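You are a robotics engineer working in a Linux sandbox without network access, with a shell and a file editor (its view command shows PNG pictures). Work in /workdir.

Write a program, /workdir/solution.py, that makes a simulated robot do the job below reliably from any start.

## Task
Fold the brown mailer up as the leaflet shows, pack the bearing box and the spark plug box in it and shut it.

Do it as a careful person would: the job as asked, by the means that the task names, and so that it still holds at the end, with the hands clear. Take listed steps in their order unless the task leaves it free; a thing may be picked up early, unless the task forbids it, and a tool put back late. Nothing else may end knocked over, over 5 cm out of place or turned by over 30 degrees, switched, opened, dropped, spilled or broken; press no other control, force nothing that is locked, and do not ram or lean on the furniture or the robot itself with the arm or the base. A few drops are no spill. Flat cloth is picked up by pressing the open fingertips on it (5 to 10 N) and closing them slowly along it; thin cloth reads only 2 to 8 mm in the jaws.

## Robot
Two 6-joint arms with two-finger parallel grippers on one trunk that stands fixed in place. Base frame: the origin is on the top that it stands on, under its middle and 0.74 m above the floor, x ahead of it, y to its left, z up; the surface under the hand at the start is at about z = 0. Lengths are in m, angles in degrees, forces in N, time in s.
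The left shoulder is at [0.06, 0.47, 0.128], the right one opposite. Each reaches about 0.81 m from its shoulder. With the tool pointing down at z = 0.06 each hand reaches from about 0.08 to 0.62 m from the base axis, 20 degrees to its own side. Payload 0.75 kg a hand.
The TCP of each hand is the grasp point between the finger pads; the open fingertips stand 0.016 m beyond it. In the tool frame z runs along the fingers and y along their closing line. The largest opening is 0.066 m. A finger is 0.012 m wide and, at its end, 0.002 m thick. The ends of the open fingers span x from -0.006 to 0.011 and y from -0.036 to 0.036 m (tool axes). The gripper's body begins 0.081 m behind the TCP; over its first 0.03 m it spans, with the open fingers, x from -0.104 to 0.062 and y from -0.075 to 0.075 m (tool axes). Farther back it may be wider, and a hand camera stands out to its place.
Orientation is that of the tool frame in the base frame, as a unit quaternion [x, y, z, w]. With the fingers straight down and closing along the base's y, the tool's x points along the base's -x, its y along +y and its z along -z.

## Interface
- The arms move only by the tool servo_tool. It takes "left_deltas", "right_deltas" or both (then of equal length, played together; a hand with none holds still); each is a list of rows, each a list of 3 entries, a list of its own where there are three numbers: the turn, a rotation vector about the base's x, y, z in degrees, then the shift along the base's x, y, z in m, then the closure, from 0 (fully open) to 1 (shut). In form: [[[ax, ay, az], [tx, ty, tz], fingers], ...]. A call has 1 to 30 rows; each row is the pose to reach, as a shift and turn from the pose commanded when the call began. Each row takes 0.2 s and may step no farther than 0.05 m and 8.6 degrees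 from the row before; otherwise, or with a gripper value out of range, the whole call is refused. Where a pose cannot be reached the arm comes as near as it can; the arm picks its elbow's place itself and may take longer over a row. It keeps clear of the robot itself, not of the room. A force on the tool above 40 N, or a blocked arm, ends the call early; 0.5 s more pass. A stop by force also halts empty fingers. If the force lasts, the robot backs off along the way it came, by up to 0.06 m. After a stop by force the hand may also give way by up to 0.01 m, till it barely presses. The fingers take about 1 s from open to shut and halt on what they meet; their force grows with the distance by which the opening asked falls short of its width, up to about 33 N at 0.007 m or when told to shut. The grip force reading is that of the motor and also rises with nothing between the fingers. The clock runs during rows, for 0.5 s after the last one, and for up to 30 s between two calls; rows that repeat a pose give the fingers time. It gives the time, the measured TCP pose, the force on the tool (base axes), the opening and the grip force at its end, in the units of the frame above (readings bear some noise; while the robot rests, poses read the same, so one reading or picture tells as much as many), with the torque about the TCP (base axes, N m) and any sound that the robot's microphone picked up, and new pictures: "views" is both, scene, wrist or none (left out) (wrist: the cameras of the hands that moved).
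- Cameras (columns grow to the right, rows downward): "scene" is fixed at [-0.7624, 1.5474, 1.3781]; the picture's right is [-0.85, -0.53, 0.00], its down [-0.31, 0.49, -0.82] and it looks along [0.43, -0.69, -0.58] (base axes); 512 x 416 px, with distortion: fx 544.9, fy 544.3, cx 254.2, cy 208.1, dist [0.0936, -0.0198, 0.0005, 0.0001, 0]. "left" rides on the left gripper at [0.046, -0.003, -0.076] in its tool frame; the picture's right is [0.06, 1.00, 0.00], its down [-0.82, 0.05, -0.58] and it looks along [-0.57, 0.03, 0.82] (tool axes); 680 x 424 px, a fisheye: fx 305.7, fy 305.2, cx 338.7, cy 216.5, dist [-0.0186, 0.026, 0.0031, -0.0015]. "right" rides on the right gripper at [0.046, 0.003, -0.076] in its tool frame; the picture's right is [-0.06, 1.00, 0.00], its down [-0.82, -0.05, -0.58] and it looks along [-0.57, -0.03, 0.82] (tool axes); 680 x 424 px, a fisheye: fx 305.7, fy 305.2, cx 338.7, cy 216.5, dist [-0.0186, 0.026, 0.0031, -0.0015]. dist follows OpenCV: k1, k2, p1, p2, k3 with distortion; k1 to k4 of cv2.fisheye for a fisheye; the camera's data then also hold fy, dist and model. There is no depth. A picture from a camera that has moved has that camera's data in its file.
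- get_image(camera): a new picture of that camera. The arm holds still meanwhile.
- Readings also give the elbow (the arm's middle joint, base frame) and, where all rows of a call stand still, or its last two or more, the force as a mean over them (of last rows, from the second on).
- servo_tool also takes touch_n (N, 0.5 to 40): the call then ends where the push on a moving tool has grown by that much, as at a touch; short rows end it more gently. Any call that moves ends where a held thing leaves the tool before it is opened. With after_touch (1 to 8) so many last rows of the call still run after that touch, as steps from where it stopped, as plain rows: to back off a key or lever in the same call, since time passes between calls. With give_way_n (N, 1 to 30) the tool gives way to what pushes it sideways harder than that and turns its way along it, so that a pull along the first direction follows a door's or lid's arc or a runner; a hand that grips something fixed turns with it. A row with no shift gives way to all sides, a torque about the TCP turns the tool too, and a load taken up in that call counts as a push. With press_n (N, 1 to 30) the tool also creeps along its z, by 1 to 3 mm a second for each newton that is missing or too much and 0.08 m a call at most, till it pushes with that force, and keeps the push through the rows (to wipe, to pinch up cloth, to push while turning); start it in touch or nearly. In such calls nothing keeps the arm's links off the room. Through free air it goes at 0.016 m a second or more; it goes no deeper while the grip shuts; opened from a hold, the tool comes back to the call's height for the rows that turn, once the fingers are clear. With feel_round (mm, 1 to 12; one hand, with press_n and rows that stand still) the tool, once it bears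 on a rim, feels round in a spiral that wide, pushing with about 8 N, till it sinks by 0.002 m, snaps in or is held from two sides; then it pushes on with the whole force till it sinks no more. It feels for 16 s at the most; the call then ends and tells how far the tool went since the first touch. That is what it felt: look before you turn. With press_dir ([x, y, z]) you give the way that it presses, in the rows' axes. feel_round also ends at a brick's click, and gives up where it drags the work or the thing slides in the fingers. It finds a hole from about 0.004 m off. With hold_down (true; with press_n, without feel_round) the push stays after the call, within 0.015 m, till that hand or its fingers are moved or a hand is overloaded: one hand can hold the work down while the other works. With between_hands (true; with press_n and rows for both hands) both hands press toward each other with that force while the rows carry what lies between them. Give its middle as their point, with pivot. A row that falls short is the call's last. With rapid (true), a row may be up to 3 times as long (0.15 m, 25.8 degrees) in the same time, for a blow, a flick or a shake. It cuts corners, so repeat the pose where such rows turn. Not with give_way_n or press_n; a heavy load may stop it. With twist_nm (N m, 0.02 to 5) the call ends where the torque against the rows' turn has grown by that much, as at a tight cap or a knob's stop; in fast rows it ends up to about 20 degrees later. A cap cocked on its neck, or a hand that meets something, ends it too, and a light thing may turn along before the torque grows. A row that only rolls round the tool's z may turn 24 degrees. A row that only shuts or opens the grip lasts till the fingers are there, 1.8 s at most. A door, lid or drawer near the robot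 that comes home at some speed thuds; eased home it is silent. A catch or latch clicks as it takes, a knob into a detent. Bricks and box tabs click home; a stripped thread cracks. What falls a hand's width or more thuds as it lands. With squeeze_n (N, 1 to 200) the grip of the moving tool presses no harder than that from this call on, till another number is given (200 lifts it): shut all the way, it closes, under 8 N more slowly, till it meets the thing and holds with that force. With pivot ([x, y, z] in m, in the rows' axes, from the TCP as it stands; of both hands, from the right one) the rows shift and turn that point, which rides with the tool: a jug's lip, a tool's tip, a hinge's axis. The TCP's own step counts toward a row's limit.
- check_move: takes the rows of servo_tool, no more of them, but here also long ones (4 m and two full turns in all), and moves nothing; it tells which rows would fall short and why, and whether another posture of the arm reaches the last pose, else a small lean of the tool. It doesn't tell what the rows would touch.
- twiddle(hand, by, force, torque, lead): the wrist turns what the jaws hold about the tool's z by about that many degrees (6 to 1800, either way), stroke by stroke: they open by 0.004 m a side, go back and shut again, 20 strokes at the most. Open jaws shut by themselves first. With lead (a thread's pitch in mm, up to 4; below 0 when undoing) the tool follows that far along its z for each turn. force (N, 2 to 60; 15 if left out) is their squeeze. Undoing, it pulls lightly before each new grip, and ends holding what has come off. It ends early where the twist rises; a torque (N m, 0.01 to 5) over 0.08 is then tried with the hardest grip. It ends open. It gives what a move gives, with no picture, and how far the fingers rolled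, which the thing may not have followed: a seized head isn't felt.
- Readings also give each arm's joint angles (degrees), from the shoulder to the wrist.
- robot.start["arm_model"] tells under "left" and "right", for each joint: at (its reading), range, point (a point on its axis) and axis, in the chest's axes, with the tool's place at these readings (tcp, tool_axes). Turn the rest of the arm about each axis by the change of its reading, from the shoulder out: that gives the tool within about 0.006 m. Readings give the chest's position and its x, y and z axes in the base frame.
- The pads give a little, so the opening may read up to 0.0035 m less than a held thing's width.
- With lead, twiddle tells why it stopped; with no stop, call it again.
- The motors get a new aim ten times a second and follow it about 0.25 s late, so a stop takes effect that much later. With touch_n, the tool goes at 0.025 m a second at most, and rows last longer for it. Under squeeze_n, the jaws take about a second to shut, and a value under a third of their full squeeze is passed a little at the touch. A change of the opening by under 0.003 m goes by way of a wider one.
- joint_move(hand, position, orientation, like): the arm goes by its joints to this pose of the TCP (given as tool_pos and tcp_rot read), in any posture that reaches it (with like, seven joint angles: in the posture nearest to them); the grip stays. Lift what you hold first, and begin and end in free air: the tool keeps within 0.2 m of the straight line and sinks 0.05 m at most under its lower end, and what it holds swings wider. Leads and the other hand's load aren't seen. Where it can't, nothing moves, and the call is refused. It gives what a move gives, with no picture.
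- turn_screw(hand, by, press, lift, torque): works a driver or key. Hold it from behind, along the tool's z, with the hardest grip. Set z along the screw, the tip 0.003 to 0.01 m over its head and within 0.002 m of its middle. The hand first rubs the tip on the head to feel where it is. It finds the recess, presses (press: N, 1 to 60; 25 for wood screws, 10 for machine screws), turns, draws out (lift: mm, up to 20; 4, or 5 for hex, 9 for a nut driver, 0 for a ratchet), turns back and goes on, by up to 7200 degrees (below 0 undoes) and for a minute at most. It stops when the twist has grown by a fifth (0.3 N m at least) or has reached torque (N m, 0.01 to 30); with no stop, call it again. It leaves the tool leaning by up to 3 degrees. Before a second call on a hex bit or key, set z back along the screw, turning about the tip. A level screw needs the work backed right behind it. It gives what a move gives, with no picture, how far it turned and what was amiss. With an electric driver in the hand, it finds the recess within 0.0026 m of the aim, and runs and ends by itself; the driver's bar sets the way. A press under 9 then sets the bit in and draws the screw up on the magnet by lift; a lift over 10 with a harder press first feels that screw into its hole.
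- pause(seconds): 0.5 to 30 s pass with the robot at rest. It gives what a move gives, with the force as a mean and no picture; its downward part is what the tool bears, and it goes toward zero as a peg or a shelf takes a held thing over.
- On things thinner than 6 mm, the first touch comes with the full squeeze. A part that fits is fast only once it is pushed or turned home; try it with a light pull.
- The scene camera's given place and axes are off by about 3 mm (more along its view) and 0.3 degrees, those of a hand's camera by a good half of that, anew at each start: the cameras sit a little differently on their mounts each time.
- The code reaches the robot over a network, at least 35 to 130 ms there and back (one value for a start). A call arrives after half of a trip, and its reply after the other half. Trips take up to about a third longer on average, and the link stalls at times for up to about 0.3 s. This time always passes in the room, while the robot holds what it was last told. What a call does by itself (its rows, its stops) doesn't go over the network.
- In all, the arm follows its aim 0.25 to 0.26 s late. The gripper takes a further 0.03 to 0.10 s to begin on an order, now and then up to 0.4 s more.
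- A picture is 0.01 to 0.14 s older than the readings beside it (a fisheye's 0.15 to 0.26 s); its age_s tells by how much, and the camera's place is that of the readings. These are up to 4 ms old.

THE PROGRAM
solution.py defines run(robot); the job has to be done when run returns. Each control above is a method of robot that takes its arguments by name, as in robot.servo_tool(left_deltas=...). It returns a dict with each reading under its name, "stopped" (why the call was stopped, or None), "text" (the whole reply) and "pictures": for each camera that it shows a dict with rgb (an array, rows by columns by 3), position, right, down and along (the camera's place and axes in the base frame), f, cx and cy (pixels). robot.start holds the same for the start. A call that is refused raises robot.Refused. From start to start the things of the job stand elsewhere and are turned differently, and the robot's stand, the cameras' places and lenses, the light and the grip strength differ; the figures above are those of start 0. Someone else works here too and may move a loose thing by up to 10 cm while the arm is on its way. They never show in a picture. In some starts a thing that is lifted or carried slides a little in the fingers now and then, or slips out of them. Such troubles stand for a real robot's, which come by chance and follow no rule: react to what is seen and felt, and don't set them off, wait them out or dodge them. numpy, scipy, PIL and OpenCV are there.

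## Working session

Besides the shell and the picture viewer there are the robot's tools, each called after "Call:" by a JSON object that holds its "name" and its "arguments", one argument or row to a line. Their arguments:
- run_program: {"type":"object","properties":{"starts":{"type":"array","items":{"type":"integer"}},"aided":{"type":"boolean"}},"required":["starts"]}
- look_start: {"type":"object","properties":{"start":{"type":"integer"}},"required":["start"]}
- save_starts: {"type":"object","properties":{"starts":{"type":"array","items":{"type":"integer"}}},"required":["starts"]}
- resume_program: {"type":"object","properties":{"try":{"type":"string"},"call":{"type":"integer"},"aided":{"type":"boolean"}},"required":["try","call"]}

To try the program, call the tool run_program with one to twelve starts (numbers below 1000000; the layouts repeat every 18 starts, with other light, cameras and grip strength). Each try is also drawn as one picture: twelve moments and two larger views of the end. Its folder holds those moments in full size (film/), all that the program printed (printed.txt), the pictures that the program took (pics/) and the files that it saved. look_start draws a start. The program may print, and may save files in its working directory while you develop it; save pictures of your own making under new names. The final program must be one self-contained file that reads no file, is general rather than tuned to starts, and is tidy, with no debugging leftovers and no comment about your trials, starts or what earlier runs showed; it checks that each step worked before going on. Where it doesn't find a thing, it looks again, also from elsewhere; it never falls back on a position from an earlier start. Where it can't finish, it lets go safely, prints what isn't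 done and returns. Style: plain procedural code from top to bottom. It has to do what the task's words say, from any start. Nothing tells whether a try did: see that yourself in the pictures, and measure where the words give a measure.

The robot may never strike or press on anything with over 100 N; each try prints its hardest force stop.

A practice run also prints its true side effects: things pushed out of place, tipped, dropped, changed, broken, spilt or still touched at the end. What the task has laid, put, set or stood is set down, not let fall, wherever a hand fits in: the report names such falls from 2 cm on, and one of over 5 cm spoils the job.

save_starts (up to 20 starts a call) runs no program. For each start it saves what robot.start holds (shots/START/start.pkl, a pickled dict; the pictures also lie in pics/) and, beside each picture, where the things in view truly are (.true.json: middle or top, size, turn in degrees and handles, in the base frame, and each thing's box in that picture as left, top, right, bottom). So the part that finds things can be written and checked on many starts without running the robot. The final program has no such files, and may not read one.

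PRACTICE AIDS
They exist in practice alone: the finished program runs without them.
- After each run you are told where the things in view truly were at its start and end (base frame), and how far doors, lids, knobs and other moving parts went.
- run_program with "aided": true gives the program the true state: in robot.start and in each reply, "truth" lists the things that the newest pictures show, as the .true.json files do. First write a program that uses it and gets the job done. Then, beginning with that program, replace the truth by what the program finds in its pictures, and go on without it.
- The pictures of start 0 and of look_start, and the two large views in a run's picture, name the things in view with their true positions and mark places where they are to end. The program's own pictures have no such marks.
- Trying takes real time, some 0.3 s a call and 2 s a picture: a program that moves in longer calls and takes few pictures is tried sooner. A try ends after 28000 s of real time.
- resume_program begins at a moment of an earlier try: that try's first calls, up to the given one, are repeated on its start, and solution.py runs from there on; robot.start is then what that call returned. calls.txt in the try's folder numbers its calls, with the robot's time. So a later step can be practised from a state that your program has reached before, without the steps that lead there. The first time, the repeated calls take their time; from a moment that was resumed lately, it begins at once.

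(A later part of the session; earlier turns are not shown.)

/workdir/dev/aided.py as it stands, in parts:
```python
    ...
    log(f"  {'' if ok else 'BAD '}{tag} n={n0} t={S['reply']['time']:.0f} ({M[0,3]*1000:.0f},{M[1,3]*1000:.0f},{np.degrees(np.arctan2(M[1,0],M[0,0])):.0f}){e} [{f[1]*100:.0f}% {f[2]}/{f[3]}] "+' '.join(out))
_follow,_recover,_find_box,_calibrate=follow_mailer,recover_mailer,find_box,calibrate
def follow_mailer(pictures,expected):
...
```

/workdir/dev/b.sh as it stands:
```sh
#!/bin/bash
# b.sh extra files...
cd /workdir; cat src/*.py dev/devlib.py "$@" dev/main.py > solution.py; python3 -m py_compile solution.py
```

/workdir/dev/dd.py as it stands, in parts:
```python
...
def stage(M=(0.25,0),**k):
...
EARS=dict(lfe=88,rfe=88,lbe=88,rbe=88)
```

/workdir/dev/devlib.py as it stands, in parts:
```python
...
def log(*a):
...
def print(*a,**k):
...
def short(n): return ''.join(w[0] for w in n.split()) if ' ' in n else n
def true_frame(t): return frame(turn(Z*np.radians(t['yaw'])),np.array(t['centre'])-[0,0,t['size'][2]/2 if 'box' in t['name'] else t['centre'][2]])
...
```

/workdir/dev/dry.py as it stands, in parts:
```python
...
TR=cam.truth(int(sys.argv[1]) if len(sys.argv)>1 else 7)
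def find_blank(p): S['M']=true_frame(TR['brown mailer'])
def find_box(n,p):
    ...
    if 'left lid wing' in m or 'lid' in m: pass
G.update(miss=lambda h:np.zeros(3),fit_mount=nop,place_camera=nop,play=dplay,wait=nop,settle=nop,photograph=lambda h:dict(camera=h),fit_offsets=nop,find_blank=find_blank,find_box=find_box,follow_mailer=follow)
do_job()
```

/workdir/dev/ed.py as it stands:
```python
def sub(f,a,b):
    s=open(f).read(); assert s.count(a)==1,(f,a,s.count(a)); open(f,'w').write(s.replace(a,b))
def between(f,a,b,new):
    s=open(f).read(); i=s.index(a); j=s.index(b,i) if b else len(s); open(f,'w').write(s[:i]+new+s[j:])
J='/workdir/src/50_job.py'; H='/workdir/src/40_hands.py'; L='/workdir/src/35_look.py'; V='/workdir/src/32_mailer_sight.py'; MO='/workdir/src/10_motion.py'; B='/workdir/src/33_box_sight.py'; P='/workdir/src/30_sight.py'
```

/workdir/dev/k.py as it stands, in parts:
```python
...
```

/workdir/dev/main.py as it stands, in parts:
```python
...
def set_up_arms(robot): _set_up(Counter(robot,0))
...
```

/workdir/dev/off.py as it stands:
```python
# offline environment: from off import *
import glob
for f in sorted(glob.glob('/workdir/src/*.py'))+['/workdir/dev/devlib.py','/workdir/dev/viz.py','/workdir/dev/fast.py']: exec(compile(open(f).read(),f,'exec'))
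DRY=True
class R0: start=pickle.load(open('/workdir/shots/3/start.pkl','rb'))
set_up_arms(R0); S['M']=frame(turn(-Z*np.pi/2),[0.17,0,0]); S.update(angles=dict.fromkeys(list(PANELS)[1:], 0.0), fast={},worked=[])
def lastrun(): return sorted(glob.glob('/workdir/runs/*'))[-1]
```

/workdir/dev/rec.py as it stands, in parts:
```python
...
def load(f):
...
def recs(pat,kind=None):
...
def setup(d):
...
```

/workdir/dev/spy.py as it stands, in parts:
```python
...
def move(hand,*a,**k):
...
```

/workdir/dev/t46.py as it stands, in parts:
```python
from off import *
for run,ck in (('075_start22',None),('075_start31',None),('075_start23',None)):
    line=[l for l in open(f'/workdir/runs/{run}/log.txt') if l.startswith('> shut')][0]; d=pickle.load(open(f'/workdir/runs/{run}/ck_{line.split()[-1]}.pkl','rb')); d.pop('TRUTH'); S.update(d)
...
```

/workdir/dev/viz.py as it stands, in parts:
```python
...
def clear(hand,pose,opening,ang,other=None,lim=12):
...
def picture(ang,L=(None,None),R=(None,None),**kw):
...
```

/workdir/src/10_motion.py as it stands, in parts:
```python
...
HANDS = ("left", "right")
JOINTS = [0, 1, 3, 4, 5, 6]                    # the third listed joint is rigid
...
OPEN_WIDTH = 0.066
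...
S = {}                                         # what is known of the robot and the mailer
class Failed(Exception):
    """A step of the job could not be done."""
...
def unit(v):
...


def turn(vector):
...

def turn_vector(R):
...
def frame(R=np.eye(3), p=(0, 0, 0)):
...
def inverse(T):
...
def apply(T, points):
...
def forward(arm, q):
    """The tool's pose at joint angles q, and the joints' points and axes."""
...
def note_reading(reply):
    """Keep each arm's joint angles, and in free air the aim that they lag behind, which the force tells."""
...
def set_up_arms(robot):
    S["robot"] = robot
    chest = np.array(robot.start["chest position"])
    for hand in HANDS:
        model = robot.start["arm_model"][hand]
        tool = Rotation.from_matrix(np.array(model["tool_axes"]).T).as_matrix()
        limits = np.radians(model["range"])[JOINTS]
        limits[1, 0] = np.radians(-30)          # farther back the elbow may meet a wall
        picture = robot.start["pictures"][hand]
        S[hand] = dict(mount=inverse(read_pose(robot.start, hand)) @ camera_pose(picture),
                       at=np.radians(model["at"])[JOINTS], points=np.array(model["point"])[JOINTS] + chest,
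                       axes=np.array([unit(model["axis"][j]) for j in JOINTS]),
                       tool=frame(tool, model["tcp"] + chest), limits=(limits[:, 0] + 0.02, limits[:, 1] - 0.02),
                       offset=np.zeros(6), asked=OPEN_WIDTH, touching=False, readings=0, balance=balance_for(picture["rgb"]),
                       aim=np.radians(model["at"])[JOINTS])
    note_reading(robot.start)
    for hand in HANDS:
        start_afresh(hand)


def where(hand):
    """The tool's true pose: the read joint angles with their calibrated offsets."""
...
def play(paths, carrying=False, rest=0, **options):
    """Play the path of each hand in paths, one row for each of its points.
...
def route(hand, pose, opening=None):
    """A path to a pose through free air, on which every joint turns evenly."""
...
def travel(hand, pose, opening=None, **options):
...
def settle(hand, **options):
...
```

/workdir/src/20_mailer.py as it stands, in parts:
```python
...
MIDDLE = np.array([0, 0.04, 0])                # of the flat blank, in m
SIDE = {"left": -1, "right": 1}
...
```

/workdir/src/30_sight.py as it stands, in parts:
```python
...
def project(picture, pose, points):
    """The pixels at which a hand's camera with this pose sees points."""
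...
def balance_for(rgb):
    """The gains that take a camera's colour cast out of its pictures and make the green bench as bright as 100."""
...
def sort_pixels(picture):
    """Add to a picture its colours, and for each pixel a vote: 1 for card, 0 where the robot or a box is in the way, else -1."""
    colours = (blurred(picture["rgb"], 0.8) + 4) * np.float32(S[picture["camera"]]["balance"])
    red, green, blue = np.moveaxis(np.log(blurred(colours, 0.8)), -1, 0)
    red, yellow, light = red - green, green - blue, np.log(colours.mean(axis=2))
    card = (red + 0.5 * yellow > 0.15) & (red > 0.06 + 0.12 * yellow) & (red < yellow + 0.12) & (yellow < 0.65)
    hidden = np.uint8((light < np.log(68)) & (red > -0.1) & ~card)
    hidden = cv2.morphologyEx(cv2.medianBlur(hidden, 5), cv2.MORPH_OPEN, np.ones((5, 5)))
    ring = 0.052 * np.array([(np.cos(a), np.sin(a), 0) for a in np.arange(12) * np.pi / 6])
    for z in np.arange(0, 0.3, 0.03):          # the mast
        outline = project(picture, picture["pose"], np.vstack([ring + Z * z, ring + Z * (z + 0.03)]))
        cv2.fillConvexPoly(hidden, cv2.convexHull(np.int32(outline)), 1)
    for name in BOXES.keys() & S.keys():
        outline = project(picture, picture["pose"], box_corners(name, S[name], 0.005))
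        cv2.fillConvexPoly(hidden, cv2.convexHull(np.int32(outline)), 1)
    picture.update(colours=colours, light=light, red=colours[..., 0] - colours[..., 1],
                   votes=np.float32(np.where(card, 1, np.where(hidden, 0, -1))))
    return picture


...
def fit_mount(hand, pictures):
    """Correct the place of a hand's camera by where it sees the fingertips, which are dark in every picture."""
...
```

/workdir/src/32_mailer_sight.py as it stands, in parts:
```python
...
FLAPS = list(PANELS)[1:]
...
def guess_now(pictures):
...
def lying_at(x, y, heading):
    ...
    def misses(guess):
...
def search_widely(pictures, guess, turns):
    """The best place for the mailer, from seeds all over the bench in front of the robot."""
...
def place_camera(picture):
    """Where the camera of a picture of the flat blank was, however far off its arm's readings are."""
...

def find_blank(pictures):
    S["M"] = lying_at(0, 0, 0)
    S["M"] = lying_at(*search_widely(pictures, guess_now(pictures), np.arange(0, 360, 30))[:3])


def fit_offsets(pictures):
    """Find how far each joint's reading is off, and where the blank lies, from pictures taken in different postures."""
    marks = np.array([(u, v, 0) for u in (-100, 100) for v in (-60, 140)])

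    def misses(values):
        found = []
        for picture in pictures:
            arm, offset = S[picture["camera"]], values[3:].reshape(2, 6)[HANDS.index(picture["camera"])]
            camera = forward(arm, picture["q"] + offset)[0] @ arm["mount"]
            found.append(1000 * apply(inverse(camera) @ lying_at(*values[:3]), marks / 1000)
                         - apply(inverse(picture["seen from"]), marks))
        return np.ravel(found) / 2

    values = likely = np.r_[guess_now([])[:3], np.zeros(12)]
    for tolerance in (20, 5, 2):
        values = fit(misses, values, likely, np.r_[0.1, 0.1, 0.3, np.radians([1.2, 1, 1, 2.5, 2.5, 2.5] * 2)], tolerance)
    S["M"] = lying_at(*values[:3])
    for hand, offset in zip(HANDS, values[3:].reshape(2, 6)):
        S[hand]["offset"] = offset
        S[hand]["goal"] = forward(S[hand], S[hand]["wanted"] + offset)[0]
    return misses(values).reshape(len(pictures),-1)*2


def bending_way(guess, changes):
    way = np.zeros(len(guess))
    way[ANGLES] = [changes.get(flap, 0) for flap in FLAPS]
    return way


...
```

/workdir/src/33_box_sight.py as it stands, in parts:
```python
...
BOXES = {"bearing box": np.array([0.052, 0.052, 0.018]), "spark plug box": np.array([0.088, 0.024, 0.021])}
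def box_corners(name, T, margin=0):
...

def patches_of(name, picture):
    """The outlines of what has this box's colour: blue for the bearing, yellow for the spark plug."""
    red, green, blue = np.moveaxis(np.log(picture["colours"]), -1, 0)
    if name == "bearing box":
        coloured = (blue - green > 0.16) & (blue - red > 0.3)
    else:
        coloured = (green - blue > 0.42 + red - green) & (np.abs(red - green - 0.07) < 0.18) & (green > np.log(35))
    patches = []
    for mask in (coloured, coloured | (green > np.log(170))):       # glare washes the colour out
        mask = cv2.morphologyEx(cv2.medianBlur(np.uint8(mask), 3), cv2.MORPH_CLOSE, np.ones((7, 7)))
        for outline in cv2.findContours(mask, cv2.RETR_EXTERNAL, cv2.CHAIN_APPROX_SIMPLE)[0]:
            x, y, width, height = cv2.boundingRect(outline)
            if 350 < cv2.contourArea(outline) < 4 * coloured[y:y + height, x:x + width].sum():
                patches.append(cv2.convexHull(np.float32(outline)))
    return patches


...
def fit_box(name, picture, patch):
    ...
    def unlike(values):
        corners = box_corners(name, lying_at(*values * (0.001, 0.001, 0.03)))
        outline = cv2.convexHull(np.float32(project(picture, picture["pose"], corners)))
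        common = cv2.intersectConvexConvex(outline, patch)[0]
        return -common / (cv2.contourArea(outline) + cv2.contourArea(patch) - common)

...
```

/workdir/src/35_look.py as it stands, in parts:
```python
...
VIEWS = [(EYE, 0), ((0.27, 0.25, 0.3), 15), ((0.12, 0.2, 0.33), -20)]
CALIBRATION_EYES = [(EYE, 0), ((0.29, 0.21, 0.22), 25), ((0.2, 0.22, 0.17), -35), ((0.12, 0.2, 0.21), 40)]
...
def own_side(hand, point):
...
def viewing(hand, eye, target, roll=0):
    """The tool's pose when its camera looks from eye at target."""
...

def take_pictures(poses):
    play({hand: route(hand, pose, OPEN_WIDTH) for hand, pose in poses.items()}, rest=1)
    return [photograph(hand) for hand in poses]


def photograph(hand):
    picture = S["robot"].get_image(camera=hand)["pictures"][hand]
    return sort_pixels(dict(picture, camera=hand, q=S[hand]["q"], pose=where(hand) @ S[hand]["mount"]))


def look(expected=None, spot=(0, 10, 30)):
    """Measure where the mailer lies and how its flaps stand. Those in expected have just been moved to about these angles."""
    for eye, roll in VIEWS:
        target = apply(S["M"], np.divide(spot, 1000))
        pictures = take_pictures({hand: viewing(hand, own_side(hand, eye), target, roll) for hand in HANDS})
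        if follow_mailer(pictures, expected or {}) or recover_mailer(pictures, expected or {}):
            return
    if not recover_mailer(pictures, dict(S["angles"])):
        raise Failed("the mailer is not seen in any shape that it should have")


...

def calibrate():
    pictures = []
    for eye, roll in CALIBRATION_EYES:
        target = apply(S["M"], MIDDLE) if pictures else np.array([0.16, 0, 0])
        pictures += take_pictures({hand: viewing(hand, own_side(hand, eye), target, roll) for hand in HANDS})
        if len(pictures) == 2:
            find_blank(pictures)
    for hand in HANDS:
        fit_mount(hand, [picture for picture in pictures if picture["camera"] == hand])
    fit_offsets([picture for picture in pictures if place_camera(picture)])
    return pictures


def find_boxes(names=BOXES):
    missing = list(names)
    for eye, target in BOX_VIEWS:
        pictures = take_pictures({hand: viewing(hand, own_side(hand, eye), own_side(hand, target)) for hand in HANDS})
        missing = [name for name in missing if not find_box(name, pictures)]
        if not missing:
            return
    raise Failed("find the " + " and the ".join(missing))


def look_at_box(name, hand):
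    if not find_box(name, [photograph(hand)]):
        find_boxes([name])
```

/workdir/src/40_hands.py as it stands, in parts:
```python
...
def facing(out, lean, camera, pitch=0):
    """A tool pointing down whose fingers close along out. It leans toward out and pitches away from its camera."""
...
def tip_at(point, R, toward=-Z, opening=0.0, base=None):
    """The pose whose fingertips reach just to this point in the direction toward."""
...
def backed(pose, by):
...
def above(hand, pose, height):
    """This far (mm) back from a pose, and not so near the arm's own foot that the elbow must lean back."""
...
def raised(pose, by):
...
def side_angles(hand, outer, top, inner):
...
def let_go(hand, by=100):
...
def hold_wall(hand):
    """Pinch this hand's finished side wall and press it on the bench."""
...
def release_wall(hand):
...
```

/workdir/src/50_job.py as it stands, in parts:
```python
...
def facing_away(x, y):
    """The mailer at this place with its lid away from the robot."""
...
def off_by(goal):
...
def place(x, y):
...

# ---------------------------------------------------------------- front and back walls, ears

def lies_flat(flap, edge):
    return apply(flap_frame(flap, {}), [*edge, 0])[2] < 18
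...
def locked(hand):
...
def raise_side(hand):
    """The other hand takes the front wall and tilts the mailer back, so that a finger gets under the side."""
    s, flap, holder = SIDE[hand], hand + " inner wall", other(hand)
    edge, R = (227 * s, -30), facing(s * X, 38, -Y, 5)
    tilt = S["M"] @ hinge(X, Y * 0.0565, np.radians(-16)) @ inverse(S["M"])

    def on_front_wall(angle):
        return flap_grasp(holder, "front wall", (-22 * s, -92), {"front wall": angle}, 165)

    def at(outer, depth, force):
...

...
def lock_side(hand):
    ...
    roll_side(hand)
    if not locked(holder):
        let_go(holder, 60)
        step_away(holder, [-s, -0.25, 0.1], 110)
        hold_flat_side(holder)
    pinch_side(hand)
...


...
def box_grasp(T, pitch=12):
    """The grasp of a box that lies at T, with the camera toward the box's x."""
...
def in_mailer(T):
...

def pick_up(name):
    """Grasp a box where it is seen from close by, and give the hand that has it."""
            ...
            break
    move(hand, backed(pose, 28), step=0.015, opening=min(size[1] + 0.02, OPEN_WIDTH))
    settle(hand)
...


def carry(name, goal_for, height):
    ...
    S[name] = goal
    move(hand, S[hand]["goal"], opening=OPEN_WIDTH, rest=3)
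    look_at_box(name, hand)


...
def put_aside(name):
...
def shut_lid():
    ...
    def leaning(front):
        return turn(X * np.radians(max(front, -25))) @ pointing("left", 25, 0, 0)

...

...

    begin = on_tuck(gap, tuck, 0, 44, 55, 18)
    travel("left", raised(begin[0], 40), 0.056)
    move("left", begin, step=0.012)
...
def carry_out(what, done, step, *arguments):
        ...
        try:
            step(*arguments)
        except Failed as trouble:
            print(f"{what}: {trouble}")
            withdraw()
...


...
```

```bash
cd /workdir/dev; grep -n -B3 -A3 "passed its" ../runs/075_start23/log.txt | head -8| cut -c1-150; grep -n -B3 "passed its" ../runs/075_start32/log.txt | head -5| cut -c1-150; cat > t47.py <<'E'
from rec import *
ims=[]
for run,calls in (('075_start23',(497,)),('075_start29',(501,)),('075_start31',(448,)),('075_start32',(504,))):
  for d in recs(run,'box'):
    if d['call'] in calls:
        p=setup(d)[0]; name=d['args'][0]; im=p['rgb'][...,::-1].copy()
        for pa in patches_of(name,p): cv2.polylines(im,[np.int32(pa)],True,(0,0,255))
        cv2.polylines(im,[cv2.convexHull(np.int32(project(p,p['pose'],box_corners(name,S[name]))))],True,(0,255,0)); ims.append(im[:260,180:520])
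        L=0.044
        for off in (0.008,0.03):
            px=project(p,p['pose'],apply(S[name],[(x,off,0.02) for x in np.linspace(-L*0.8,L*1.0,9)]))
            print(short(name),off,' '.join('%d,%d,%d'%tuple(p['colours'][int(y),int(x)]) for x,y in px))
cv2.imwrite('/tmp/a.png',np.hstack(ims))
E
OMP_NUM_THREADS=1 python3 t47.py
```

```text
9-    look_at_box spb 49 (208,-345,0) e(-2,-0,-1) [0.94, 0.94]
10-> turn the blank round place ck 49
11-  slide_blank n=60 t=126 (199,-29,46) e(0,-1,-0.6) [2% 290/294] 
12:    65  stopped in row 14 (left hand): the force on the tool passed its limit at 40 N (the readings are from after the
13:!! turn the blank round: stopped in row 14 (left hand): the force on the tool passed its limit at 40 N (the readings are from after the stop); the 
14-  BAD carry_out n=74 t=163 (199,-29,46) e(51,26,52.4) [14% 38/85] 
15-  RECOVER n=74 t=163 (145,-49,-6) e(0,1,-0.3) [2% 304/308] 
16-> turn the blank round place ck 74
9-    look_at_box spb 50 (209,-345,0) e(4,2,1) [0.94, 0.94]
10-> turn the blank round place ck 50
11-  slide_blank n=61 t=125 (198,33,137) e(1,-0,0.8) [2% 288/291] 
12:    66  stopped in row 4 (right hand): the force on the tool passed its limit at 40 N (the readings are from after the
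13:!! turn the blank round: stopped in row 4 (right hand): the force on the tool passed its limit at 40 N (the readings are from after the stop); the 
spb 0.008 132,112,71 71,64,54 73,63,45 55,48,32 68,57,32 85,70,26 68,56,25 67,56,23 30,25,20
spb 0.03 57,49,42 70,60,53 64,56,49 57,49,43 47,40,34 23,19,16 25,19,13 45,38,30 44,37,31
spb 0.008 181,156,99 168,146,92 112,95,51 127,106,43 83,69,27 86,73,36 80,67,31 82,67,30 31,25,21
spb 0.03 85,73,63 94,82,76 88,78,74 90,82,76 69,61,57 56,48,39 32,25,17 59,50,41 52,44,38
spb 0.008 175,152,106 115,103,75 151,131,75 95,80,36 68,58,25 78,66,32 94,77,27 94,77,28 46,39,33
spb 0.03 69,59,52 87,76,67 75,67,62 69,61,55 59,52,45 32,27,20 28,22,14 63,54,45 62,53,45
spb 0.008 151,129,84 121,106,69 82,70,39 130,109,41 88,74,29 100,83,32 93,77,30 92,76,26 33,28,22
spb 0.03 69,60,51 71,62,54 67,59,54 63,56,52 42,35,31 29,25,21 35,29,22 50,42,34 56,48,40
```

View /tmp/a.png

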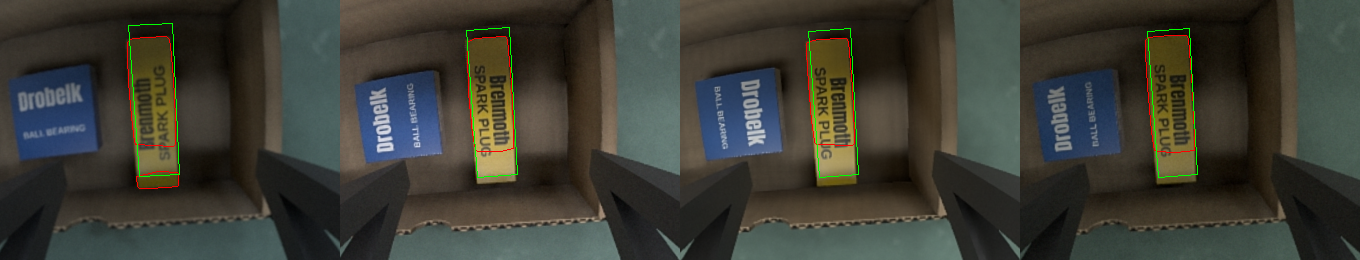

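```bash
cd /workdir/dev; Q=1 OMP_NUM_THREADS=1 python3 k.py 075_start23 61 66; Q=1 OMP_NUM_THREADS=1 python3 k.py 075_start32 62 67; python3 - <<'E'
import pickle,numpy as np,glob,collections
W=collections.defaultdict(list)
for f in sorted(glob.glob('/workdir/runs/07[45]_*/all.pkl')):
    A,_=pickle.load(open(f,'rb'))
    for c,k,names,g,M,r in A:
        if 'left_contact_force' in r:
            who=[x.split(':')[0] for x in names if x.split(':')[0] not in('play','move','travel','g','wait','settle')][0]
            W[who].append(max(np.linalg.norm(r[h+'_contact_force']) for h in ('left','right')))
print({k:(int(np.percentile(v,95)),int(max(v))) for k,v in W.items()})
E
```

```text
61 t133 slide_blank:1091 place:1107 l [ 43. 259.  60.] F[ 3.  2. -3.] op0/23 q[ 93. -12. 135.   2.  48. -97.] r [ 44. -90.  60.] F[2. 1. 2.] op0/26 q[  58.   20.   94.    7.   56. -135.]  
62 t135 go:1089 slide_blank:1092 l [ 40. 258.  12.] F[ 2. -1.  0.] op0/23 q[ 94.  -6. 140.   2.  36. -96.] r [ 45. -91.  12.] F[5. 2. 2.] op0/26 q[  58.   24.   98.    8.   48. -137.]  
63 t136 go:1089 slide_blank:1093 l [ 44. 261.   3.] F[3. 4. 9.] op0/23 q[ 93.  -4. 140.   2.  34. -97.] r [ 42. -92.   3.] F[-13.  -3.   6.] op0/26 q[  58.   24.   98.    8.   47. -137.]  
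64 t141 go:1089 slide_blank:1094 l [170. 185.   3.] F[-3. 12. 12.] op0/23 q[  57.   -6.  142.   16.   36. -144.] r [-49. -91.   3.] F[15.  0.  5.] op0/26 q[  61.   11.  121.    8.   38. -134.]  
65 t144 go:1089 slide_blank:1094 l [213.  96.  -0.] F[-0. -6. -0.] op0/0 q[  45.    8.  125.   17.   43. -156.] r [-103.  -54.    3.] F[-1.  3.  3.] op0/26 q[  71.    5.  129.    6.   34. -123.] stopped in row 14 (left hand): the force on the to 
66 t146 withdraw:1027 carry_out:1605 l [213.  96.   6.] F[ -0. -10.  -1.] op0/0 q[  45.    7.  125.   17.   44. -156.] r [-103.  -55.    3.] F[-2.  2.  2.] op0/26 q[  71.    5.  129.    6.   34. -123.]  
62 t131 slide_blank:1091 place:1107 l [-44. -91.  62.] F[ 6. -1.  0.] op0/26 q[  58.   18.   96.    6.   54. -139.] r [-41. 259.  60.] F[-3.  1. -4.] op0/25 q[ 92. -13. 136.  -1.  48. -96.]  
63 t133 go:1089 slide_blank:1092 l [-44. -92.  12.] F[ 6. -1.  1.] op0/26 q[  58.   23.  100.    7.   46. -140.] r [-41. 259.  11.] F[-3.  4. -2.] op0/26 q[ 92.  -6. 140.  -1.  36. -95.]  
64 t135 go:1089 slide_blank:1093 l [-42. -93.   4.] F[ 8. -3. 10.] op0/25 q[  58.   24.  100.    8.   45. -141.] r [-42. 260.   2.] F[-5.  6. 11.] op0/25 q[ 92.  -4. 141.  -1.  34. -95.]  
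65 t139 go:1089 slide_blank:1094 l [ 41. -92.   4.] F[-14.   1.   6.] op0/26 q[  62.   11.  120.    8.   37. -138.] r [-163.  200.    1.] F[ 4. 16.  8.] op0/25 q[  58.   -5.  142.   12.   37. -140.]  
66 t140 go:1089 slide_blank:1094 l [ 52. -87.   5.] F[ 9. -3. -1.] op0/25 q[  63.   10.  122.    7.   36. -136.] r [-170.  189.    1.] F[-1.  0. -0.] op0/0 q[  56.   -3.  140.   13.   38. -143.] stopped in row 4 (right hand): the force on the to 
67 t142 withdraw:1027 carry_out:1605 l [ 46. -87.  10.] F[-10.   3.  -2.] op0/26 q[  63.   10.  121.    7.   37. -136.] r [-170.  189.    1.] F[-0. -1. -1.] op0/0 q[  56.   -3.  140.   13.   38. -143.]  
{'take_pictures': (10, 14), 'pick_up': (8, 12), 'carry': (11, 17), 'slide_blank': (12, 14), 'go': (17, 25), 'hold_down': (23, 30), 'prise_lid': (21, 23), 'lay_finger': (19, 24), 'start_back_wall': (22, 24), 'step_away': (21, 24), 'let_go': (13, 22), 'raise_front_wall': (24, 25), 'raise_back_wall': (24, 27), 'fold_ear': (24, 25), 'raise_side': (17, 20), 'release_wall': (11, 14), 'erect_back_wall': (25, 26), 'roll_side': (22, 24), 'pinch_side': (22, 28), 'take_up_again': (18, 19), 'press_tabs_home': (20, 21), 'hold_wall': (14, 18), 'bend_wing': (16, 22), 'flatten_wing': (15, 16), 'withdraw': (19, 20), 'bend_tuck': (21, 27), 'shut_lid': (24, 27)}
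```

```bash
cd /workdir/dev; python3 - <<'E'
from ed import *
sub(MO,'''                       offset=np.zeros(6), asked=OPEN_WIDTH, touching=False, readings=0, balance=balance_for(picture["rgb"]),
                       aim=np.radians(model["at"])[JOINTS])''','''                       offset=np.zeros(6), asked=OPEN_WIDTH, touching=False, readings=0, aim=np.radians(model["at"])[JOINTS])''')
sub(L,'''    return sort_pixels(dict(picture''','''    S[hand].setdefault("balance", balance_for(picture["rgb"]))
    return sort_pixels(dict(picture''')
sub(J,'max(front, -25)','max(front, -15)')
sub(J,'travel("left", raised(begin[0], 40), 0.056)','travel("left", raised(begin[0], 28), 0.056)')
E
cat > exp.py <<'E'
def experiment(robot):
    set_up_arms(robot); S.update(angles={}, fast={}, worked=[]); h='left'; robot=S['robot']
    def T_at(r,rel,b=-1.1): return lying_at(0.06+r*np.cos(b),0.47+r*np.sin(b),np.pi+b+np.radians(rel))
    travel(h,backed(box_grasp(T_at(0.24,0)),100),0.044); begin=forward(S[h],S[h]['aim'])[0]
    def row(T): return [np.degrees(turn_vector(T[:3,:3]@begin[:3,:3].T)).tolist(),(T[:3,3]-begin[:3,3]).tolist(),0.2]
    first=True
    for rel in (0,25,45,-45,65,85,-85):
        for pitch,lean in ((12,0),(24,0),(36,0))+(((12,14),(30,14)) if abs(rel)>60 else ()):
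            o=[]
            for r in (0.12,0.135,0.15,0.165,0.18,0.195):
                T=T_at(r,rel); away=T[:3,:3].T@(T[:3,3]-S[h]['points'][0])
                G=tip_at(Z*4,facing(Y,lean*np.sign(away[1]),X,pitch),base=T)
                out=robot.check_move(left_deltas=[row(backed(G,28)),row(G)]); t=out['text']
                m=re.findall(r'short by ([\d.]+) m',t); o.append('%.0f'%(1000*max(map(float,m))) if m else '.')
                if first or (r==0.195 and rel==0 and pitch==12): log(t[:400]); first=False
                if not m: break
            log(rel,pitch,lean,*o)
E
./b.sh dev/exp.py
```

```text
(no output)
```

Call:
{"name": "run_program", "arguments": {
  "starts": [24],
  "aided": true
}}

```text
start 24: the program ran to its end; ended at 10 s after 81 calls; force stops 0; side effects: none; picture: runs/077_start24/film.png
truly, at the start (base frame, m): brown mailer middle [0.172, -0.004, 0.002], turned 59.0 degrees; bearing box middle [0.088, 0.333, 0.009], turned -26.0 degrees; brown mailer inside top [0.168, -0.002, 0.003], turned 59.0 degrees; spark plug box middle [0.18, -0.264, 0.011], turned 101.0 degrees; brown mailer front wall middle [0.247, -0.048, 0.002], turned to 0.0 degrees (shut 90.0, open 0.0); brown mailer left front ear middle [0.188, -0.147, 0.002], turned to -0.0 degrees (shut 90.0, open 0.0); brown mailer right front ear middle [0.305, 0.051, 0.002], turned to -0.0 degrees (shut 90.0, open 0.0); brown mailer right inner wall middle [0.27, 0.163, 0.002], turned to 0.0 degrees (shut 90.0, open 0.0); brown mailer right wall top middle [0.253, 0.134, 0.002], turned to 0.0 degrees (shut 90.0, open 0.0); brown mailer right outer wall middle [0.235, 0.104, 0.002], turned to -0.0 degrees (shut 90.0, open 0.0); brown mailer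 left outer wall middle [0.108, -0.111, 0.002], turned to -0.0 degrees (shut 90.0, open 0.0); brown mailer left wall top middle [0.09, -0.141, 0.002], turned to 0.0 degrees (shut 90.0, open 0.0); brown mailer right back ear middle [0.156, 0.139, 0.002], turned to 0.0 degrees (shut 90.0, open 0.0); brown mailer left inner wall middle [0.073, -0.171, 0.002], turned to 0.0 degrees (shut 90.0, open 0.0); brown mailer back wall middle [0.096, 0.041, 0.002], turned to -0.0 degrees (shut 90.0, open 0.0); brown mailer left back ear middle [0.039, -0.059, 0.002], turned to 0.0 degrees (shut 90.0, open 0.0)
truly, at the end (base frame, m): brown mailer middle [0.172, -0.004, 0.002], turned 59.0 degrees; bearing box middle [0.088, 0.333, 0.009], turned -26.0 degrees; brown mailer inside top [0.168, -0.002, 0.003], turned 59.0 degrees; spark plug box middle [0.18, -0.264, 0.011], turned 101.0 degrees; brown mailer right back ear middle [0.156, 0.139, 0.002], turned to 0.0 degrees (shut 90.0, open 0.0); brown mailer right inner wall middle [0.27, 0.163, 0.002], turned to 0.0 degrees (shut 90.0, open 0.0); brown mailer right lid wing middle [0.075, 0.176, 0.002], turned to 0.0 degrees (shut 90.0, open 0.0); brown mailer right wall top middle [0.253, 0.134, 0.002], turned to 0.0 degrees (shut 90.0, open 0.0); brown mailer right outer wall middle [0.235, 0.104, 0.002], turned to -0.0 degrees (shut 90.0, open 0.0); brown mailer front wall middle [0.247, -0.048, 0.002], turned to 0.0 degrees (shut 90.0, open 0.0); brown mailer back wall middle [0.096, 0.041, 0.002], turned to -0.0 degrees (shut 90.0, open 0.0); brown mailer lid middle [0.021, 0.085, 0.002], turned to -0.0 degrees (shut 90.0, open 0.0); brown mailer right front ear middle [0.305, 0.051, 0.002], turned to -0.0 degrees (shut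 90.0, open 0.0); brown mailer left front ear middle [0.188, -0.147, 0.002], turned to -0.0 degrees (shut 90.0, open 0.0); brown mailer tuck flap middle [-0.05, 0.127, 0.002], turned to -0.0 degrees (shut 90.0, open 0.0); brown mailer left outer wall middle [0.108, -0.111, 0.002], turned to -0.0 degrees (shut 90.0, open 0.0)
truly, parts that move: brown mailer front wall turns from 90 (shut) to 0 (open) degrees: 0 at the start, 0 to 0 on the way, 0 at the end; brown mailer left front ear turns from 90 (shut) to 0 (open) degrees: -0 at the start, -0 to -0 on the way, -0 at the end; brown mailer right front ear turns from 90 (shut) to 0 (open) degrees: -0 at the start, -0 to -0 on the way, -0 at the end; brown mailer right inner wall turns from 90 (shut) to 0 (open) degrees: 0 at the start, 0 to 0 on the way, 0 at the end; brown mailer right wall top turns from 90 (shut) to 0 (open) degrees: 0 at the start, 0 to 0 on the way, 0 at the end; brown mailer right outer wall turns from 90 (shut) to 0 (open) degrees: -0 at the start, -0 to -0 on the way, -0 at the end; brown mailer left outer wall turns from 90 (shut) to 0 (open) degrees: -0 at the start, -0 to -0 on the way, -0 at the end; brown mailer left wall top turns from 90 (shut) to 0 (open) degrees: 0 at the start, 0 to 0 on the way, 0 at the end
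```

```bash
cd /workdir; cat runs/076_start24/log.txt | cut -c1-400
```

```text
cat: runs/076_start24/log.txt: No such file or directory
```

```bash
cd /workdir; cat runs/077_start24/log.txt | cut -c1-300
```

```text
left hand would fall short: row 2 (row 2: the arm would meet the robot's body; short by 0.013 m and 0.0 degrees; no clear posture reaches the last pose from here; it does with the tool turned by [5.0, 14.0, 2.0] degrees about the base axes)
0 12 0 13 .
0 24 0 .
0 36 0 .
25 12 0 9 15 .
25 24 0 22 .
25 36 0 7 .
45 12 0 22 9 17 .
45 24 0 11 18 .
45 36 0 4 .
-45 12 0 12 24 .
-45 24 0 28 .
-45 36 0 .
65 12 0 29 16 30 .
65 24 0 24 9 15 .
65 36 0 15 27 .
65 12 14 13 21 .
65 30 14 5 5 .
85 12 0 33 20 5 .
85 24 0 34 20 6 5 .
85 36 0 33 19 4 .
85 12 14 17 27 .
85 30 14 18 28 .
-85 12 0 27 14 29 .
-85 24 0 22 8 14 6 .
-85 36 0 23 9 19 .
-85 12 14 12 21 .
-85 30 14 3 .
END 81 real 12 cpu 0
```

```bash
cd /workdir/dev; cat ../runs/075_start20/pics/002_left.json | head -c 700; echo; cat > t48.py <<'E'
from off import *
import json
for run in sorted(glob.glob('/workdir/runs/07[45]_*')):
    s=int(run.split('start')[-1])
    class R: start=pickle.load(open(f'/workdir/shots/{s}/start.pkl','rb'))
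    S.clear(); set_up_arms(R); S.update(angles=dict.fromkeys(FLAPS,0.0),fast={},worked=[])
    A,arms=pickle.load(open(run+'/all.pkl','rb')); fs=sorted(glob.glob(run+'/pics/0[01]*_*.png'))[3:11]; pics=[]
    for c,k,names,g,M,r in A:
        if len(pics)==8: break
        if k=='servo_tool': note_reading(r)
        elif k=='get_image':
            f=fs[len(pics)]; h=f.split('_')[-1][:-4]; p=dict(R.start['pictures'][h],rgb=cv2.imread(f)[...,::-1]); S[h].setdefault('balance',balance_for(p['rgb']))
            pics.append(sort_pixels(dict(p,camera=h,q=S[h]['q'],pose=where(h)@S[h]['mount'])))
    find_blank(pics[:2]); first=[int(place_camera(p)) for p in pics[:2]]
    for h in HANDS: fit_mount(h,[p for p in pics if p['camera']==h])
    ok=[int(place_camera(p)) for p in pics]; m=fit_offsets([p for p,o in zip(pics,ok) if o])
    print(s,first,ok,np.sqrt((m**2).mean(1)).round(1),np.abs(m).max().round(1))
E
OMP_NUM_THREADS=1 python3 t48.py
```

```text
{"position": [0.1487, 0.2284, 0.2677], "right": [0.9991, 0.0428, -0.0009], "down": [0.0334, -0.7669, 0.6409], "along": [0.0267, -0.6403, -0.7677], "f": 305.7, "cx": 338.7, "cy": 216.5, "fy": 305.2, "dist": [-0.0186, 0.026, 0.0031, -0.0015], "model": "fisheye", "age_s": 0.183}
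0 [1, 1] [1, 1, 1, 1, 1, 1, 1, 1] [0.2 0.5 0.3 0.4 0.3 0.3 0.2 0.6] 1.0
12 [1, 1] [1, 1, 1, 1, 1, 1, 1, 1] [0.4 0.5 0.5 0.6 0.3 0.4 0.5 0.5] 1.1
17 [1, 1] [1, 1, 1, 1, 1, 1, 1, 1] [0.1 0.4 0.2 0.1 0.3 0.3 0.2 0.3] 0.7
3 [1, 1] [1, 1, 1, 1, 1, 1, 1, 1] [0.2 0.3 0.2 0.6 0.3 0.3 0.5 0.4] 1.0
20 [1, 1] [1, 1, 1, 1, 1, 0, 0, 0] [0.6 0.8 0.6 0.6 0.7] 1.6
22 [1, 1] [1, 1, 1, 1, 1, 1, 1, 1] [0.8 0.6 0.7 0.6 0.6 0.6 0.4 0.5] 1.2
23 [1, 1] [1, 1, 1, 1, 1, 1, 1, 1] [0.7 0.5 0.5 0.5 1.1 0.4 0.6 0.4] 1.8
24 [1, 1] [1, 1, 1, 1, 1, 1, 1, 1] [0.2 0.2 0.4 0.3 0.4 0.4 0.4 0.2] 0.8
25 [1, 1] [1, 1, 1, 1, 1, 1, 1, 1] [0.7 0.7 0.8 0.4 0.5 0.6 0.4 0.5] 1.4
26 [1, 1] [1, 1, 1, 1, 1, 1, 1, 1] [0.2 0.4 0.8 0.7 0.5 0.6 0.3 0.6] 1.6
28 [1, 1] [1, 1, 1, 1, 1, 1, 1, 1] [0.3 0.4 0.3 0.4 0.3 0.4 0.2 0.3] 0.8
29 [1, 1] [1, 1, 1, 1, 1, 1, 1, 1] [0.5 0.5 0.8 0.5 0.5 0.4 0.5 0.3] 1.5
31 [1, 1] [1, 1, 1, 1, 1, 1, 1, 1] [0.6 0.4 0.6 0.5 0.6 0.3 0.6 0.3] 1.1
32 [1, 1] [1, 1, 1, 1, 1, 1, 1, 1] [0.5 0.6 0.7 0.7 0.8 0.8 0.6 0.6] 1.6
```

```bash
cd /workdir/dev; sed -n '/pack the bearing/,/pack the spark/p' ../runs/075_start29/log.txt | cut -c1-140; grep -h "look_at_box" ../runs/075_start29/log.txt | head -6;  OMP_NUM_THREADS=1 python3 k.py 075_start29 453 461 left
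```

```text
> pack the bearing box pack ck 450
    look_at_box bb 452 (212,346,-0) e(3,3,1) [0.97, 0.97]
!! pack the bearing box: the bearing box is not between the fingers
  carry_out n=466 t=1084 (255,8,-88) e(-2,6,0.7) [1% 323/328] 
> pack the bearing box pack ck 466
    look_at_box bb 468 (259,390,-1) e(2,3,1) [0.98, 0.98]
    look_at_box bb 470 (259,391,-1) e(2,4,1) [0.98, 0.98]
    look_at_box bb 483 (257,30,2) e(7,1,-0) [0.98, 0.98]
  pack n=486 t=1128 (255,8,-88) e(-2,5,0.6) [1% 329/335] 
> pack the spark plug box pack ck 486
    look_at_box bb 17 (93,264,161) e(4,1,0) [0.96, 0.96]
    look_at_box bb 28 (212,346,-1) e(3,3,0) [0.97, 0.97]
    look_at_box spb 30 (100,-316,32) e(6,0,1) [0.95, 0.95]
    look_at_box spb 41 (210,-347,1) e(8,0,1) [0.94, 0.94]
    look_at_box bb 452 (212,346,-0) e(3,3,1) [0.97, 0.97]
    look_at_box bb 468 (259,390,-1) e(2,3,1) [0.98, 0.98]
453 t1062 pick_up:1430 carry:1443 l [-338.  -28.   35.] F[-3. -3. -2.] op66/0  
454 t1063 settle:303 pick_up:1431 l [-338.  -27.   35.] F[3. 2. 1.] op66/0  
455 t1064 settle:303 pick_up:1431 l [-339.  -29.   33.] F[ 1. -0. -4.] op66/0  
456 t1066 pick_up:1432 carry:1443 l [-339.  -34.    7.] F[-4. -9. -1.] op66/0  
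457 t1068 pick_up:1435 carry:1443 l [-339.  -34.    7.] F[-5. -4.  1.] op44/0  
458 t1070 withdraw:1027 carry_out:1605 l [-340.  -34.   10.] F[ 5.  8. -0.] op44/0  
459 t1072 withdraw:1028 carry_out:1605 l [-340.  -34.   10.] F[ 2.  4. -4.] op54/0  
460 t1075 withdraw:1029 carry_out:1605 l [-337.  -11.  119.] F[1. 4. 1.] op54/0  
461 t1077 withdraw:1027 carry_out:1605 l [-337.  -10.  119.] F[0. 3. 1.] op54/0  
```

```bash
cd /workdir/dev; python3 - <<'E'
from ed import *
between(V,'def find_blank(pictures):','def fit_offsets','''def locate_blank(pictures):
    S["M"] = lying_at(0, 0, 0)
    S["M"] = lying_at(*search_widely(pictures, guess_now(pictures), np.arange(0, 360, 30))[:3])
    return any(map(place_camera, pictures))


''')
sub(V,'''    """Find how far each joint's reading is off, and where the blank lies, from pictures taken in different postures."""''',
'''    """Find how far each joint's reading is off, and where the blank lies, from pictures taken in different postures.
    Tell whether the pictures agree."""''')
between(V,'''    S["M"] = lying_at(*values[:3])
    for hand, offset''','def bending_way','''    if np.abs(misses(values)).max() > 2.5:
        return False
    S["M"] = lying_at(*values[:3])
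    for hand, offset in zip(HANDS, values[3:].reshape(2, 6)):
        S[hand]["offset"] = offset
        S[hand]["goal"] = forward(S[hand], S[hand]["wanted"] + offset)[0]
    return True


''')
sub(L,'''def take_pictures(poses):
    play({hand: route(hand, pose, OPEN_WIDTH) for hand, pose in poses.items()}, rest=1)
    return [photograph(hand) for hand in poses]
''','''def take_pictures(eye, targets, roll=0):
    """A picture by each hand's camera, from this eye on its own side, toward its target."""
    poses = [viewing(hand, own_side(hand, eye), target, roll) for hand, target in zip(HANDS, targets)]
    play({hand: route(hand, pose, OPEN_WIDTH) for hand, pose in zip(HANDS, poses)}, rest=1)
    return [photograph(hand) for hand in HANDS]
''')
sub(L,'''        target = apply(S["M"], np.divide(spot, 1000))
        pictures = take_pictures({hand: viewing(hand, own_side(hand, eye), target, roll) for hand in HANDS})
''','''        pictures = take_pictures(eye, [apply(S["M"], np.divide(spot, 1000))] * 2, roll)
''')
between(L,'def calibrate():','def find_boxes','''def calibrate():
    """Find the flat blank, and by it how far the arms' readings and the cameras' mounts are off."""
    for eye, roll in VIEWS * 2:
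        if not locate_blank(take_pictures(eye, [X * 0.16] * 2, roll)):
            continue
        pictures = []
        for eye, roll in CALIBRATION_EYES:
            pictures += take_pictures(eye, [apply(S["M"], MIDDLE)] * 2, roll)
        for number, hand in enumerate(HANDS):
            fit_mount(hand, pictures[number::2])
        pictures = list(filter(place_camera, pictures))
        if len(pictures) > 5 and fit_offsets(pictures):
            return
    raise Failed("find the flat mailer")


''')
sub(L,'''take_pictures({hand: viewing(hand, own_side(hand, eye), own_side(hand, target)) for hand in HANDS})''','''take_pictures(eye, [own_side(hand, target) for hand in HANDS])''')
between(L,'def look_at_box',None,'''def look_at_box(name, hand, set_down=False):
    picture = photograph(hand)
    if not (find_box(name, [picture]) or set_down and shows_in_place(name, picture)):
        find_boxes([name])
''')
sub(B,'''def patches_of(''','''def box_outline(name, T, picture, margin=0):
    return cv2.convexHull(np.float32(project(picture, picture["pose"], box_corners(name, T, margin))))


def patches_of(''')
sub(B,'''        corners = box_corners(name, lying_at(*values * (0.001, 0.001, 0.03)))
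        outline = cv2.convexHull(np.float32(project(picture, picture["pose"], corners)))
''','''        outline = box_outline(name, lying_at(*values * (0.001, 0.001, 0.03)), picture)
''')
open(B,'a').write('''

def shows_in_place(name, picture):
    """Whether a box's colour fills a good part of the place where it should be."""
    outline = box_outline(name, S[name], picture)
    return any(cv2.intersectConvexConvex(outline, patch)[0] > 0.4 * cv2.contourArea(outline) for patch in patches_of(name, picture))
''')
sub(P,'''        outline = project(picture, picture["pose"], box_corners(name, S[name], 0.005))
        cv2.fillConvexPoly(hidden, cv2.convexHull(np.int32(outline)), 1)
''','''        cv2.fillConvexPoly(hidden, np.int32(box_outline(name, S[name], picture, 0.005)), 1)
''')
between(J,'def pick_up(name):','    move(hand, backed(pose, 28)','''def from_foot(T):
    """The hand on this side of the bench, and the way from its arm's foot to T."""
    hand = HANDS[int(T[1, 3] < 0)]
    return hand, (T[:3, 3] - S[hand]["points"][0]) * (1, 1, 0)


def draw_out(name):
    """With a fingertip on its top, draw a box away from the arm's foot, where the hand has no room to grasp it."""
    hand, away = from_foot(S[name])
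    out, shift = unit(away), frame(p=unit(away) * 0.192 - away)
    pose = tip_at(1000 * Z * BOXES[name][2] - 4 * out, facing(np.cross(Z, out), 0, -out, 28), base=frame(p=S[name][:3, 3]))
    travel(hand, backed(pose, 80), 0.0)
    move(hand, backed(pose, 8), step=0.012)
    settle(hand)
    move(hand, pose, (pose, -Z * 4), (shift @ pose, -Z * 4), step=0.004)
    let_go(hand, 60)
    S[name] = shift @ S[name]


def pick_up(name):
    """Grasp a box where it is seen from close by, and give the hand that has it."""
    size = BOXES[name]
    for _ in range(6):
        T, (hand, away) = S[name], from_foot(S[name])
        camera = S["M"][:3, 1] if in_mailer(T) else -away
        turns = np.radians(np.arange(0, 360, 90 if size[0] == size[1] else 180))
        pose = box_grasp(max((T @ frame(turn(Z * a)) for a in turns), key=lambda T: T[:3, 0] @ camera))
        travel(hand, above(hand, pose, 100), OPEN_WIDTH, rest=1)
        look_at_box(name, hand)
        if np.linalg.norm(from_foot(S[name])[1]) < 0.173:
            draw_out(name)
        elif np.linalg.norm(S[name][:3, 3] - T[:3, 3]) < 0.002 and abs(S[name][:3, 0] @ T[:3, 1]) < 0.05:
            break
    else:
        raise Failed(f"the {name} does not lie still in a place where it can be grasped")
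''')
sub(J,'''    move(hand, S[hand]["goal"], opening=OPEN_WIDTH, rest=3)
    look_at_box(name, hand)
''','''    move(hand, S[hand]["goal"], opening=OPEN_WIDTH, rest=3)
    look_at_box(name, hand, set_down=True)
''')
sub(J,'''

# ---------------------------------------------------------------- front and back walls, ears''','''

def put_back(goal):
    """Should the mailer have been shifted, draw it back by a finished side wall."""
    distance, angle = off_by(goal)
    if distance > 0.025 or abs(angle) > np.radians(7):
        hand = max(filter(locked, HANDS), key=lambda hand: abs(apply(S["M"], X * SIDE[hand] * 0.09)[1]))
        hold_wall(hand)
        pose = S[hand]["goal"]
        move(hand, pose, goal @ inverse(S["M"]) @ pose, step=0.006)
        S["M"] = goal
        release_wall(hand)
        look()


# ---------------------------------------------------------------- front and back walls, ears''')
sub(J,'''        try:
            step(*arguments)
''','''        try:
            if S["fast"]:
                put_back(facing_away(0.25, 0))
            step(*arguments)
''')
sub(J,'''    edge, R = (227 * s, -30), facing(s * X, 38, -Y, 5)
''','''    if not locked(holder):
        place(0.25, 0)
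    edge, R = (227 * s, -30), facing(s * X, 38, -Y, 5)
''')
s=open('dry.py').read()
s=s.replace("def find_blank(p): S['M']=true_frame(TR['brown mailer'])","def find_blank(p): S['M']=true_frame(TR['brown mailer']); return True").replace("place_camera=nop","place_camera=lambda p:True").replace("fit_offsets=nop,find_blank=","fit_offsets=lambda p:True,locate_blank=")
open('dry.py','w').write(s)
s=open('aided.py').read().replace("_follow,_recover,_find_box,_calibrate=follow_mailer,recover_mailer,find_box,calibrate","_follow,_recover,_find_box=follow_mailer,recover_mailer,find_box"); open('aided.py','w').write(s)
E
for l in 6 7 15 11; do OMP_NUM_THREADS=1 python3 dry.py $l | grep -v "carry 4" | tail; done; grep -h "fold_ear n" ../runs/075_start*/log.txt | awk 'NR%4==0{print $4}' | tr '\n' ' '; grep -h "shut_lid n\|bend_tuck n" ../runs/075_start*/log.txt | awk '{print $4}' | tr '\n' ' '
```

```text
l shut_lid 596 look finger+1/tf:-7@14 [ 69 -16 112  -1  72   1]
l shut_lid 596 look finger+1/tf:-7@14 [ 69 -16 112  -1  72   1]
l shut_lid 596 look finger+1/tf:-7@14 [ 69 -16 112  -1  72   1]
l shut_lid 596 look finger+1/tf:-7@14 [ 69 -16 112  -1  72   1]
(251,-0,-90) (252,-0,-90) (251,0,-90) (253,2,-89) (254,3,-88) (250,1,-90) (252,6,-88) (251,1,-90) (250,4,-89) (252,-2,-90) (260,8,-89) (260,8,-89) (257,11,-88) (257,11,-88) (251,6,-90) (251,6,-90) (256,12,-89) (255,12,-89) (255,0,-91) (250,8,-89) (250,9,-89) 
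```

```bash
cd /workdir/dev; python3 - <<'E'
from ed import *
sub(J,'''    if not locked(holder):
        place(0.25, 0)
    edge, R = (227 * s, -30), facing(s * X, 38, -Y, 5)
''','''    edge, R = (227 * s, -30), facing(s * X, 38, -Y, 5)
    if lies_flat(flap, edge) and not locked(holder):
        place(0.25, 0)
''')
E
cat > t49.py <<'E'
from dd import *
import io,contextlib
LOCK={**side_angles('left',90,82,98),**side_angles('right',90,82,98)}
G['LIM']=-99
for dx,dy,da in [(24,0,0),(-24,0,0),(0,24,0),(0,-24,0),(17,-17,7),(17,-17,-7),(17,17,7),(17,17,-7),(-17,17,7),(-17,-17,-7),(-17,17,-7),(-17,-17,7)]:
    o=[]
    for name,f,a,ang in [('raise',raise_side,('left',),{}),('lock',lock_side,('left',),dict(low=49)),('ebw',erect_back_wall,('right',),dict(low=49)),('efw',erect_front_wall,('right',),dict(low=49)),('pack',pack,('bearing box',),{}),('packs',pack,('spark plug box',),{}),('bwl',bend_wing,('left',),{}),('bwr',bend_wing,('right',),{}),('fl',flatten_wing,('left',),dict(llw=60)),('fr',flatten_wing,('right',),dict(rlw=60)),('tuck',bend_tuck,(),dict(llw=94,rlw=94)),('shut',shut_lid,(),dict(llw=94,rlw=94,tf=49,lid=2))]:
        stage((0.25,0),fw=88,bw=86,**EARS); S['M']=lying_at(0.25+dx/1000,dy/1000,np.radians(da-90)); N={short(n):n for n in FLAPS}
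        L={k:v for k,v in LOCK.items() if name not in('raise','lock','ebw','efw') or 'right' in k}; S['fast']=dict(L); S['angles'].update(L); S['angles'].update({N[k]:v for k,v in ang.items()})
        S['bearing box']=lying_at(0.21,0.345,0); S['spark plug box']=lying_at(0.21,-0.345,0); S['worked']=[]
        buf=io.StringIO()
        try:
            with contextlib.redirect_stdout(buf): f(*a)
        except (Failed,SystemExit) as e: o.append(name+':'+(str(e) or buf.getvalue().split('UNREACH')[-1].strip())[:70])
    print(dx,dy,da,o)
E
sed -i 's/^LIM=float(os.environ.get(.LIM.,8))/LIM=float(os.environ.get("LIM",8))/' dry.py; LIM=-99 OMP_NUM_THREADS=1 python3 t49.py
```

```text
24 0 0 []
-24 0 0 []
0 24 0 []
0 -24 0 ['shut:the left hand cannot reach [ 0.328 -0.04   0.254]']
17 -17 7 []
17 -17 -7 ['tuck:the left hand cannot reach [0.347 0.013 0.275]', 'shut:the left hand cannot reach [ 0.342 -0.042  0.254]']
17 17 7 []
17 17 -7 []
-17 17 7 ['raise:left raise_side 314 5 8 [ 45. -29. 138.  35.  51.  33.]']
-17 -17 -7 ['shut:the left hand cannot reach [ 0.308 -0.042  0.254]']
-17 17 -7 []
-17 -17 7 []
```

```bash
cd /workdir/dev; python3 - <<'E'
from ed import *
sub(J,'put_back(facing_away(0.25, 0))','put_back(facing_away(0.247, 0.01))')
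sub(J,'distance > 0.025 or abs(angle) > np.radians(7)','distance > 0.022 or abs(angle) > np.radians(6)')
E
cat > exp.py <<'E'
def experiment(robot):
    set_up_arms(robot); S.update(angles=dict.fromkeys(FLAPS,0.0), fast={}, worked=[])
    calibrate(); find_boxes()
    for name in BOXES:
        if np.linalg.norm(from_foot(S[name])[1])<0.18: put_aside(name)
    look()
E
./b.sh dev/aided.py dev/exp.py
```

```text
(no output)
```

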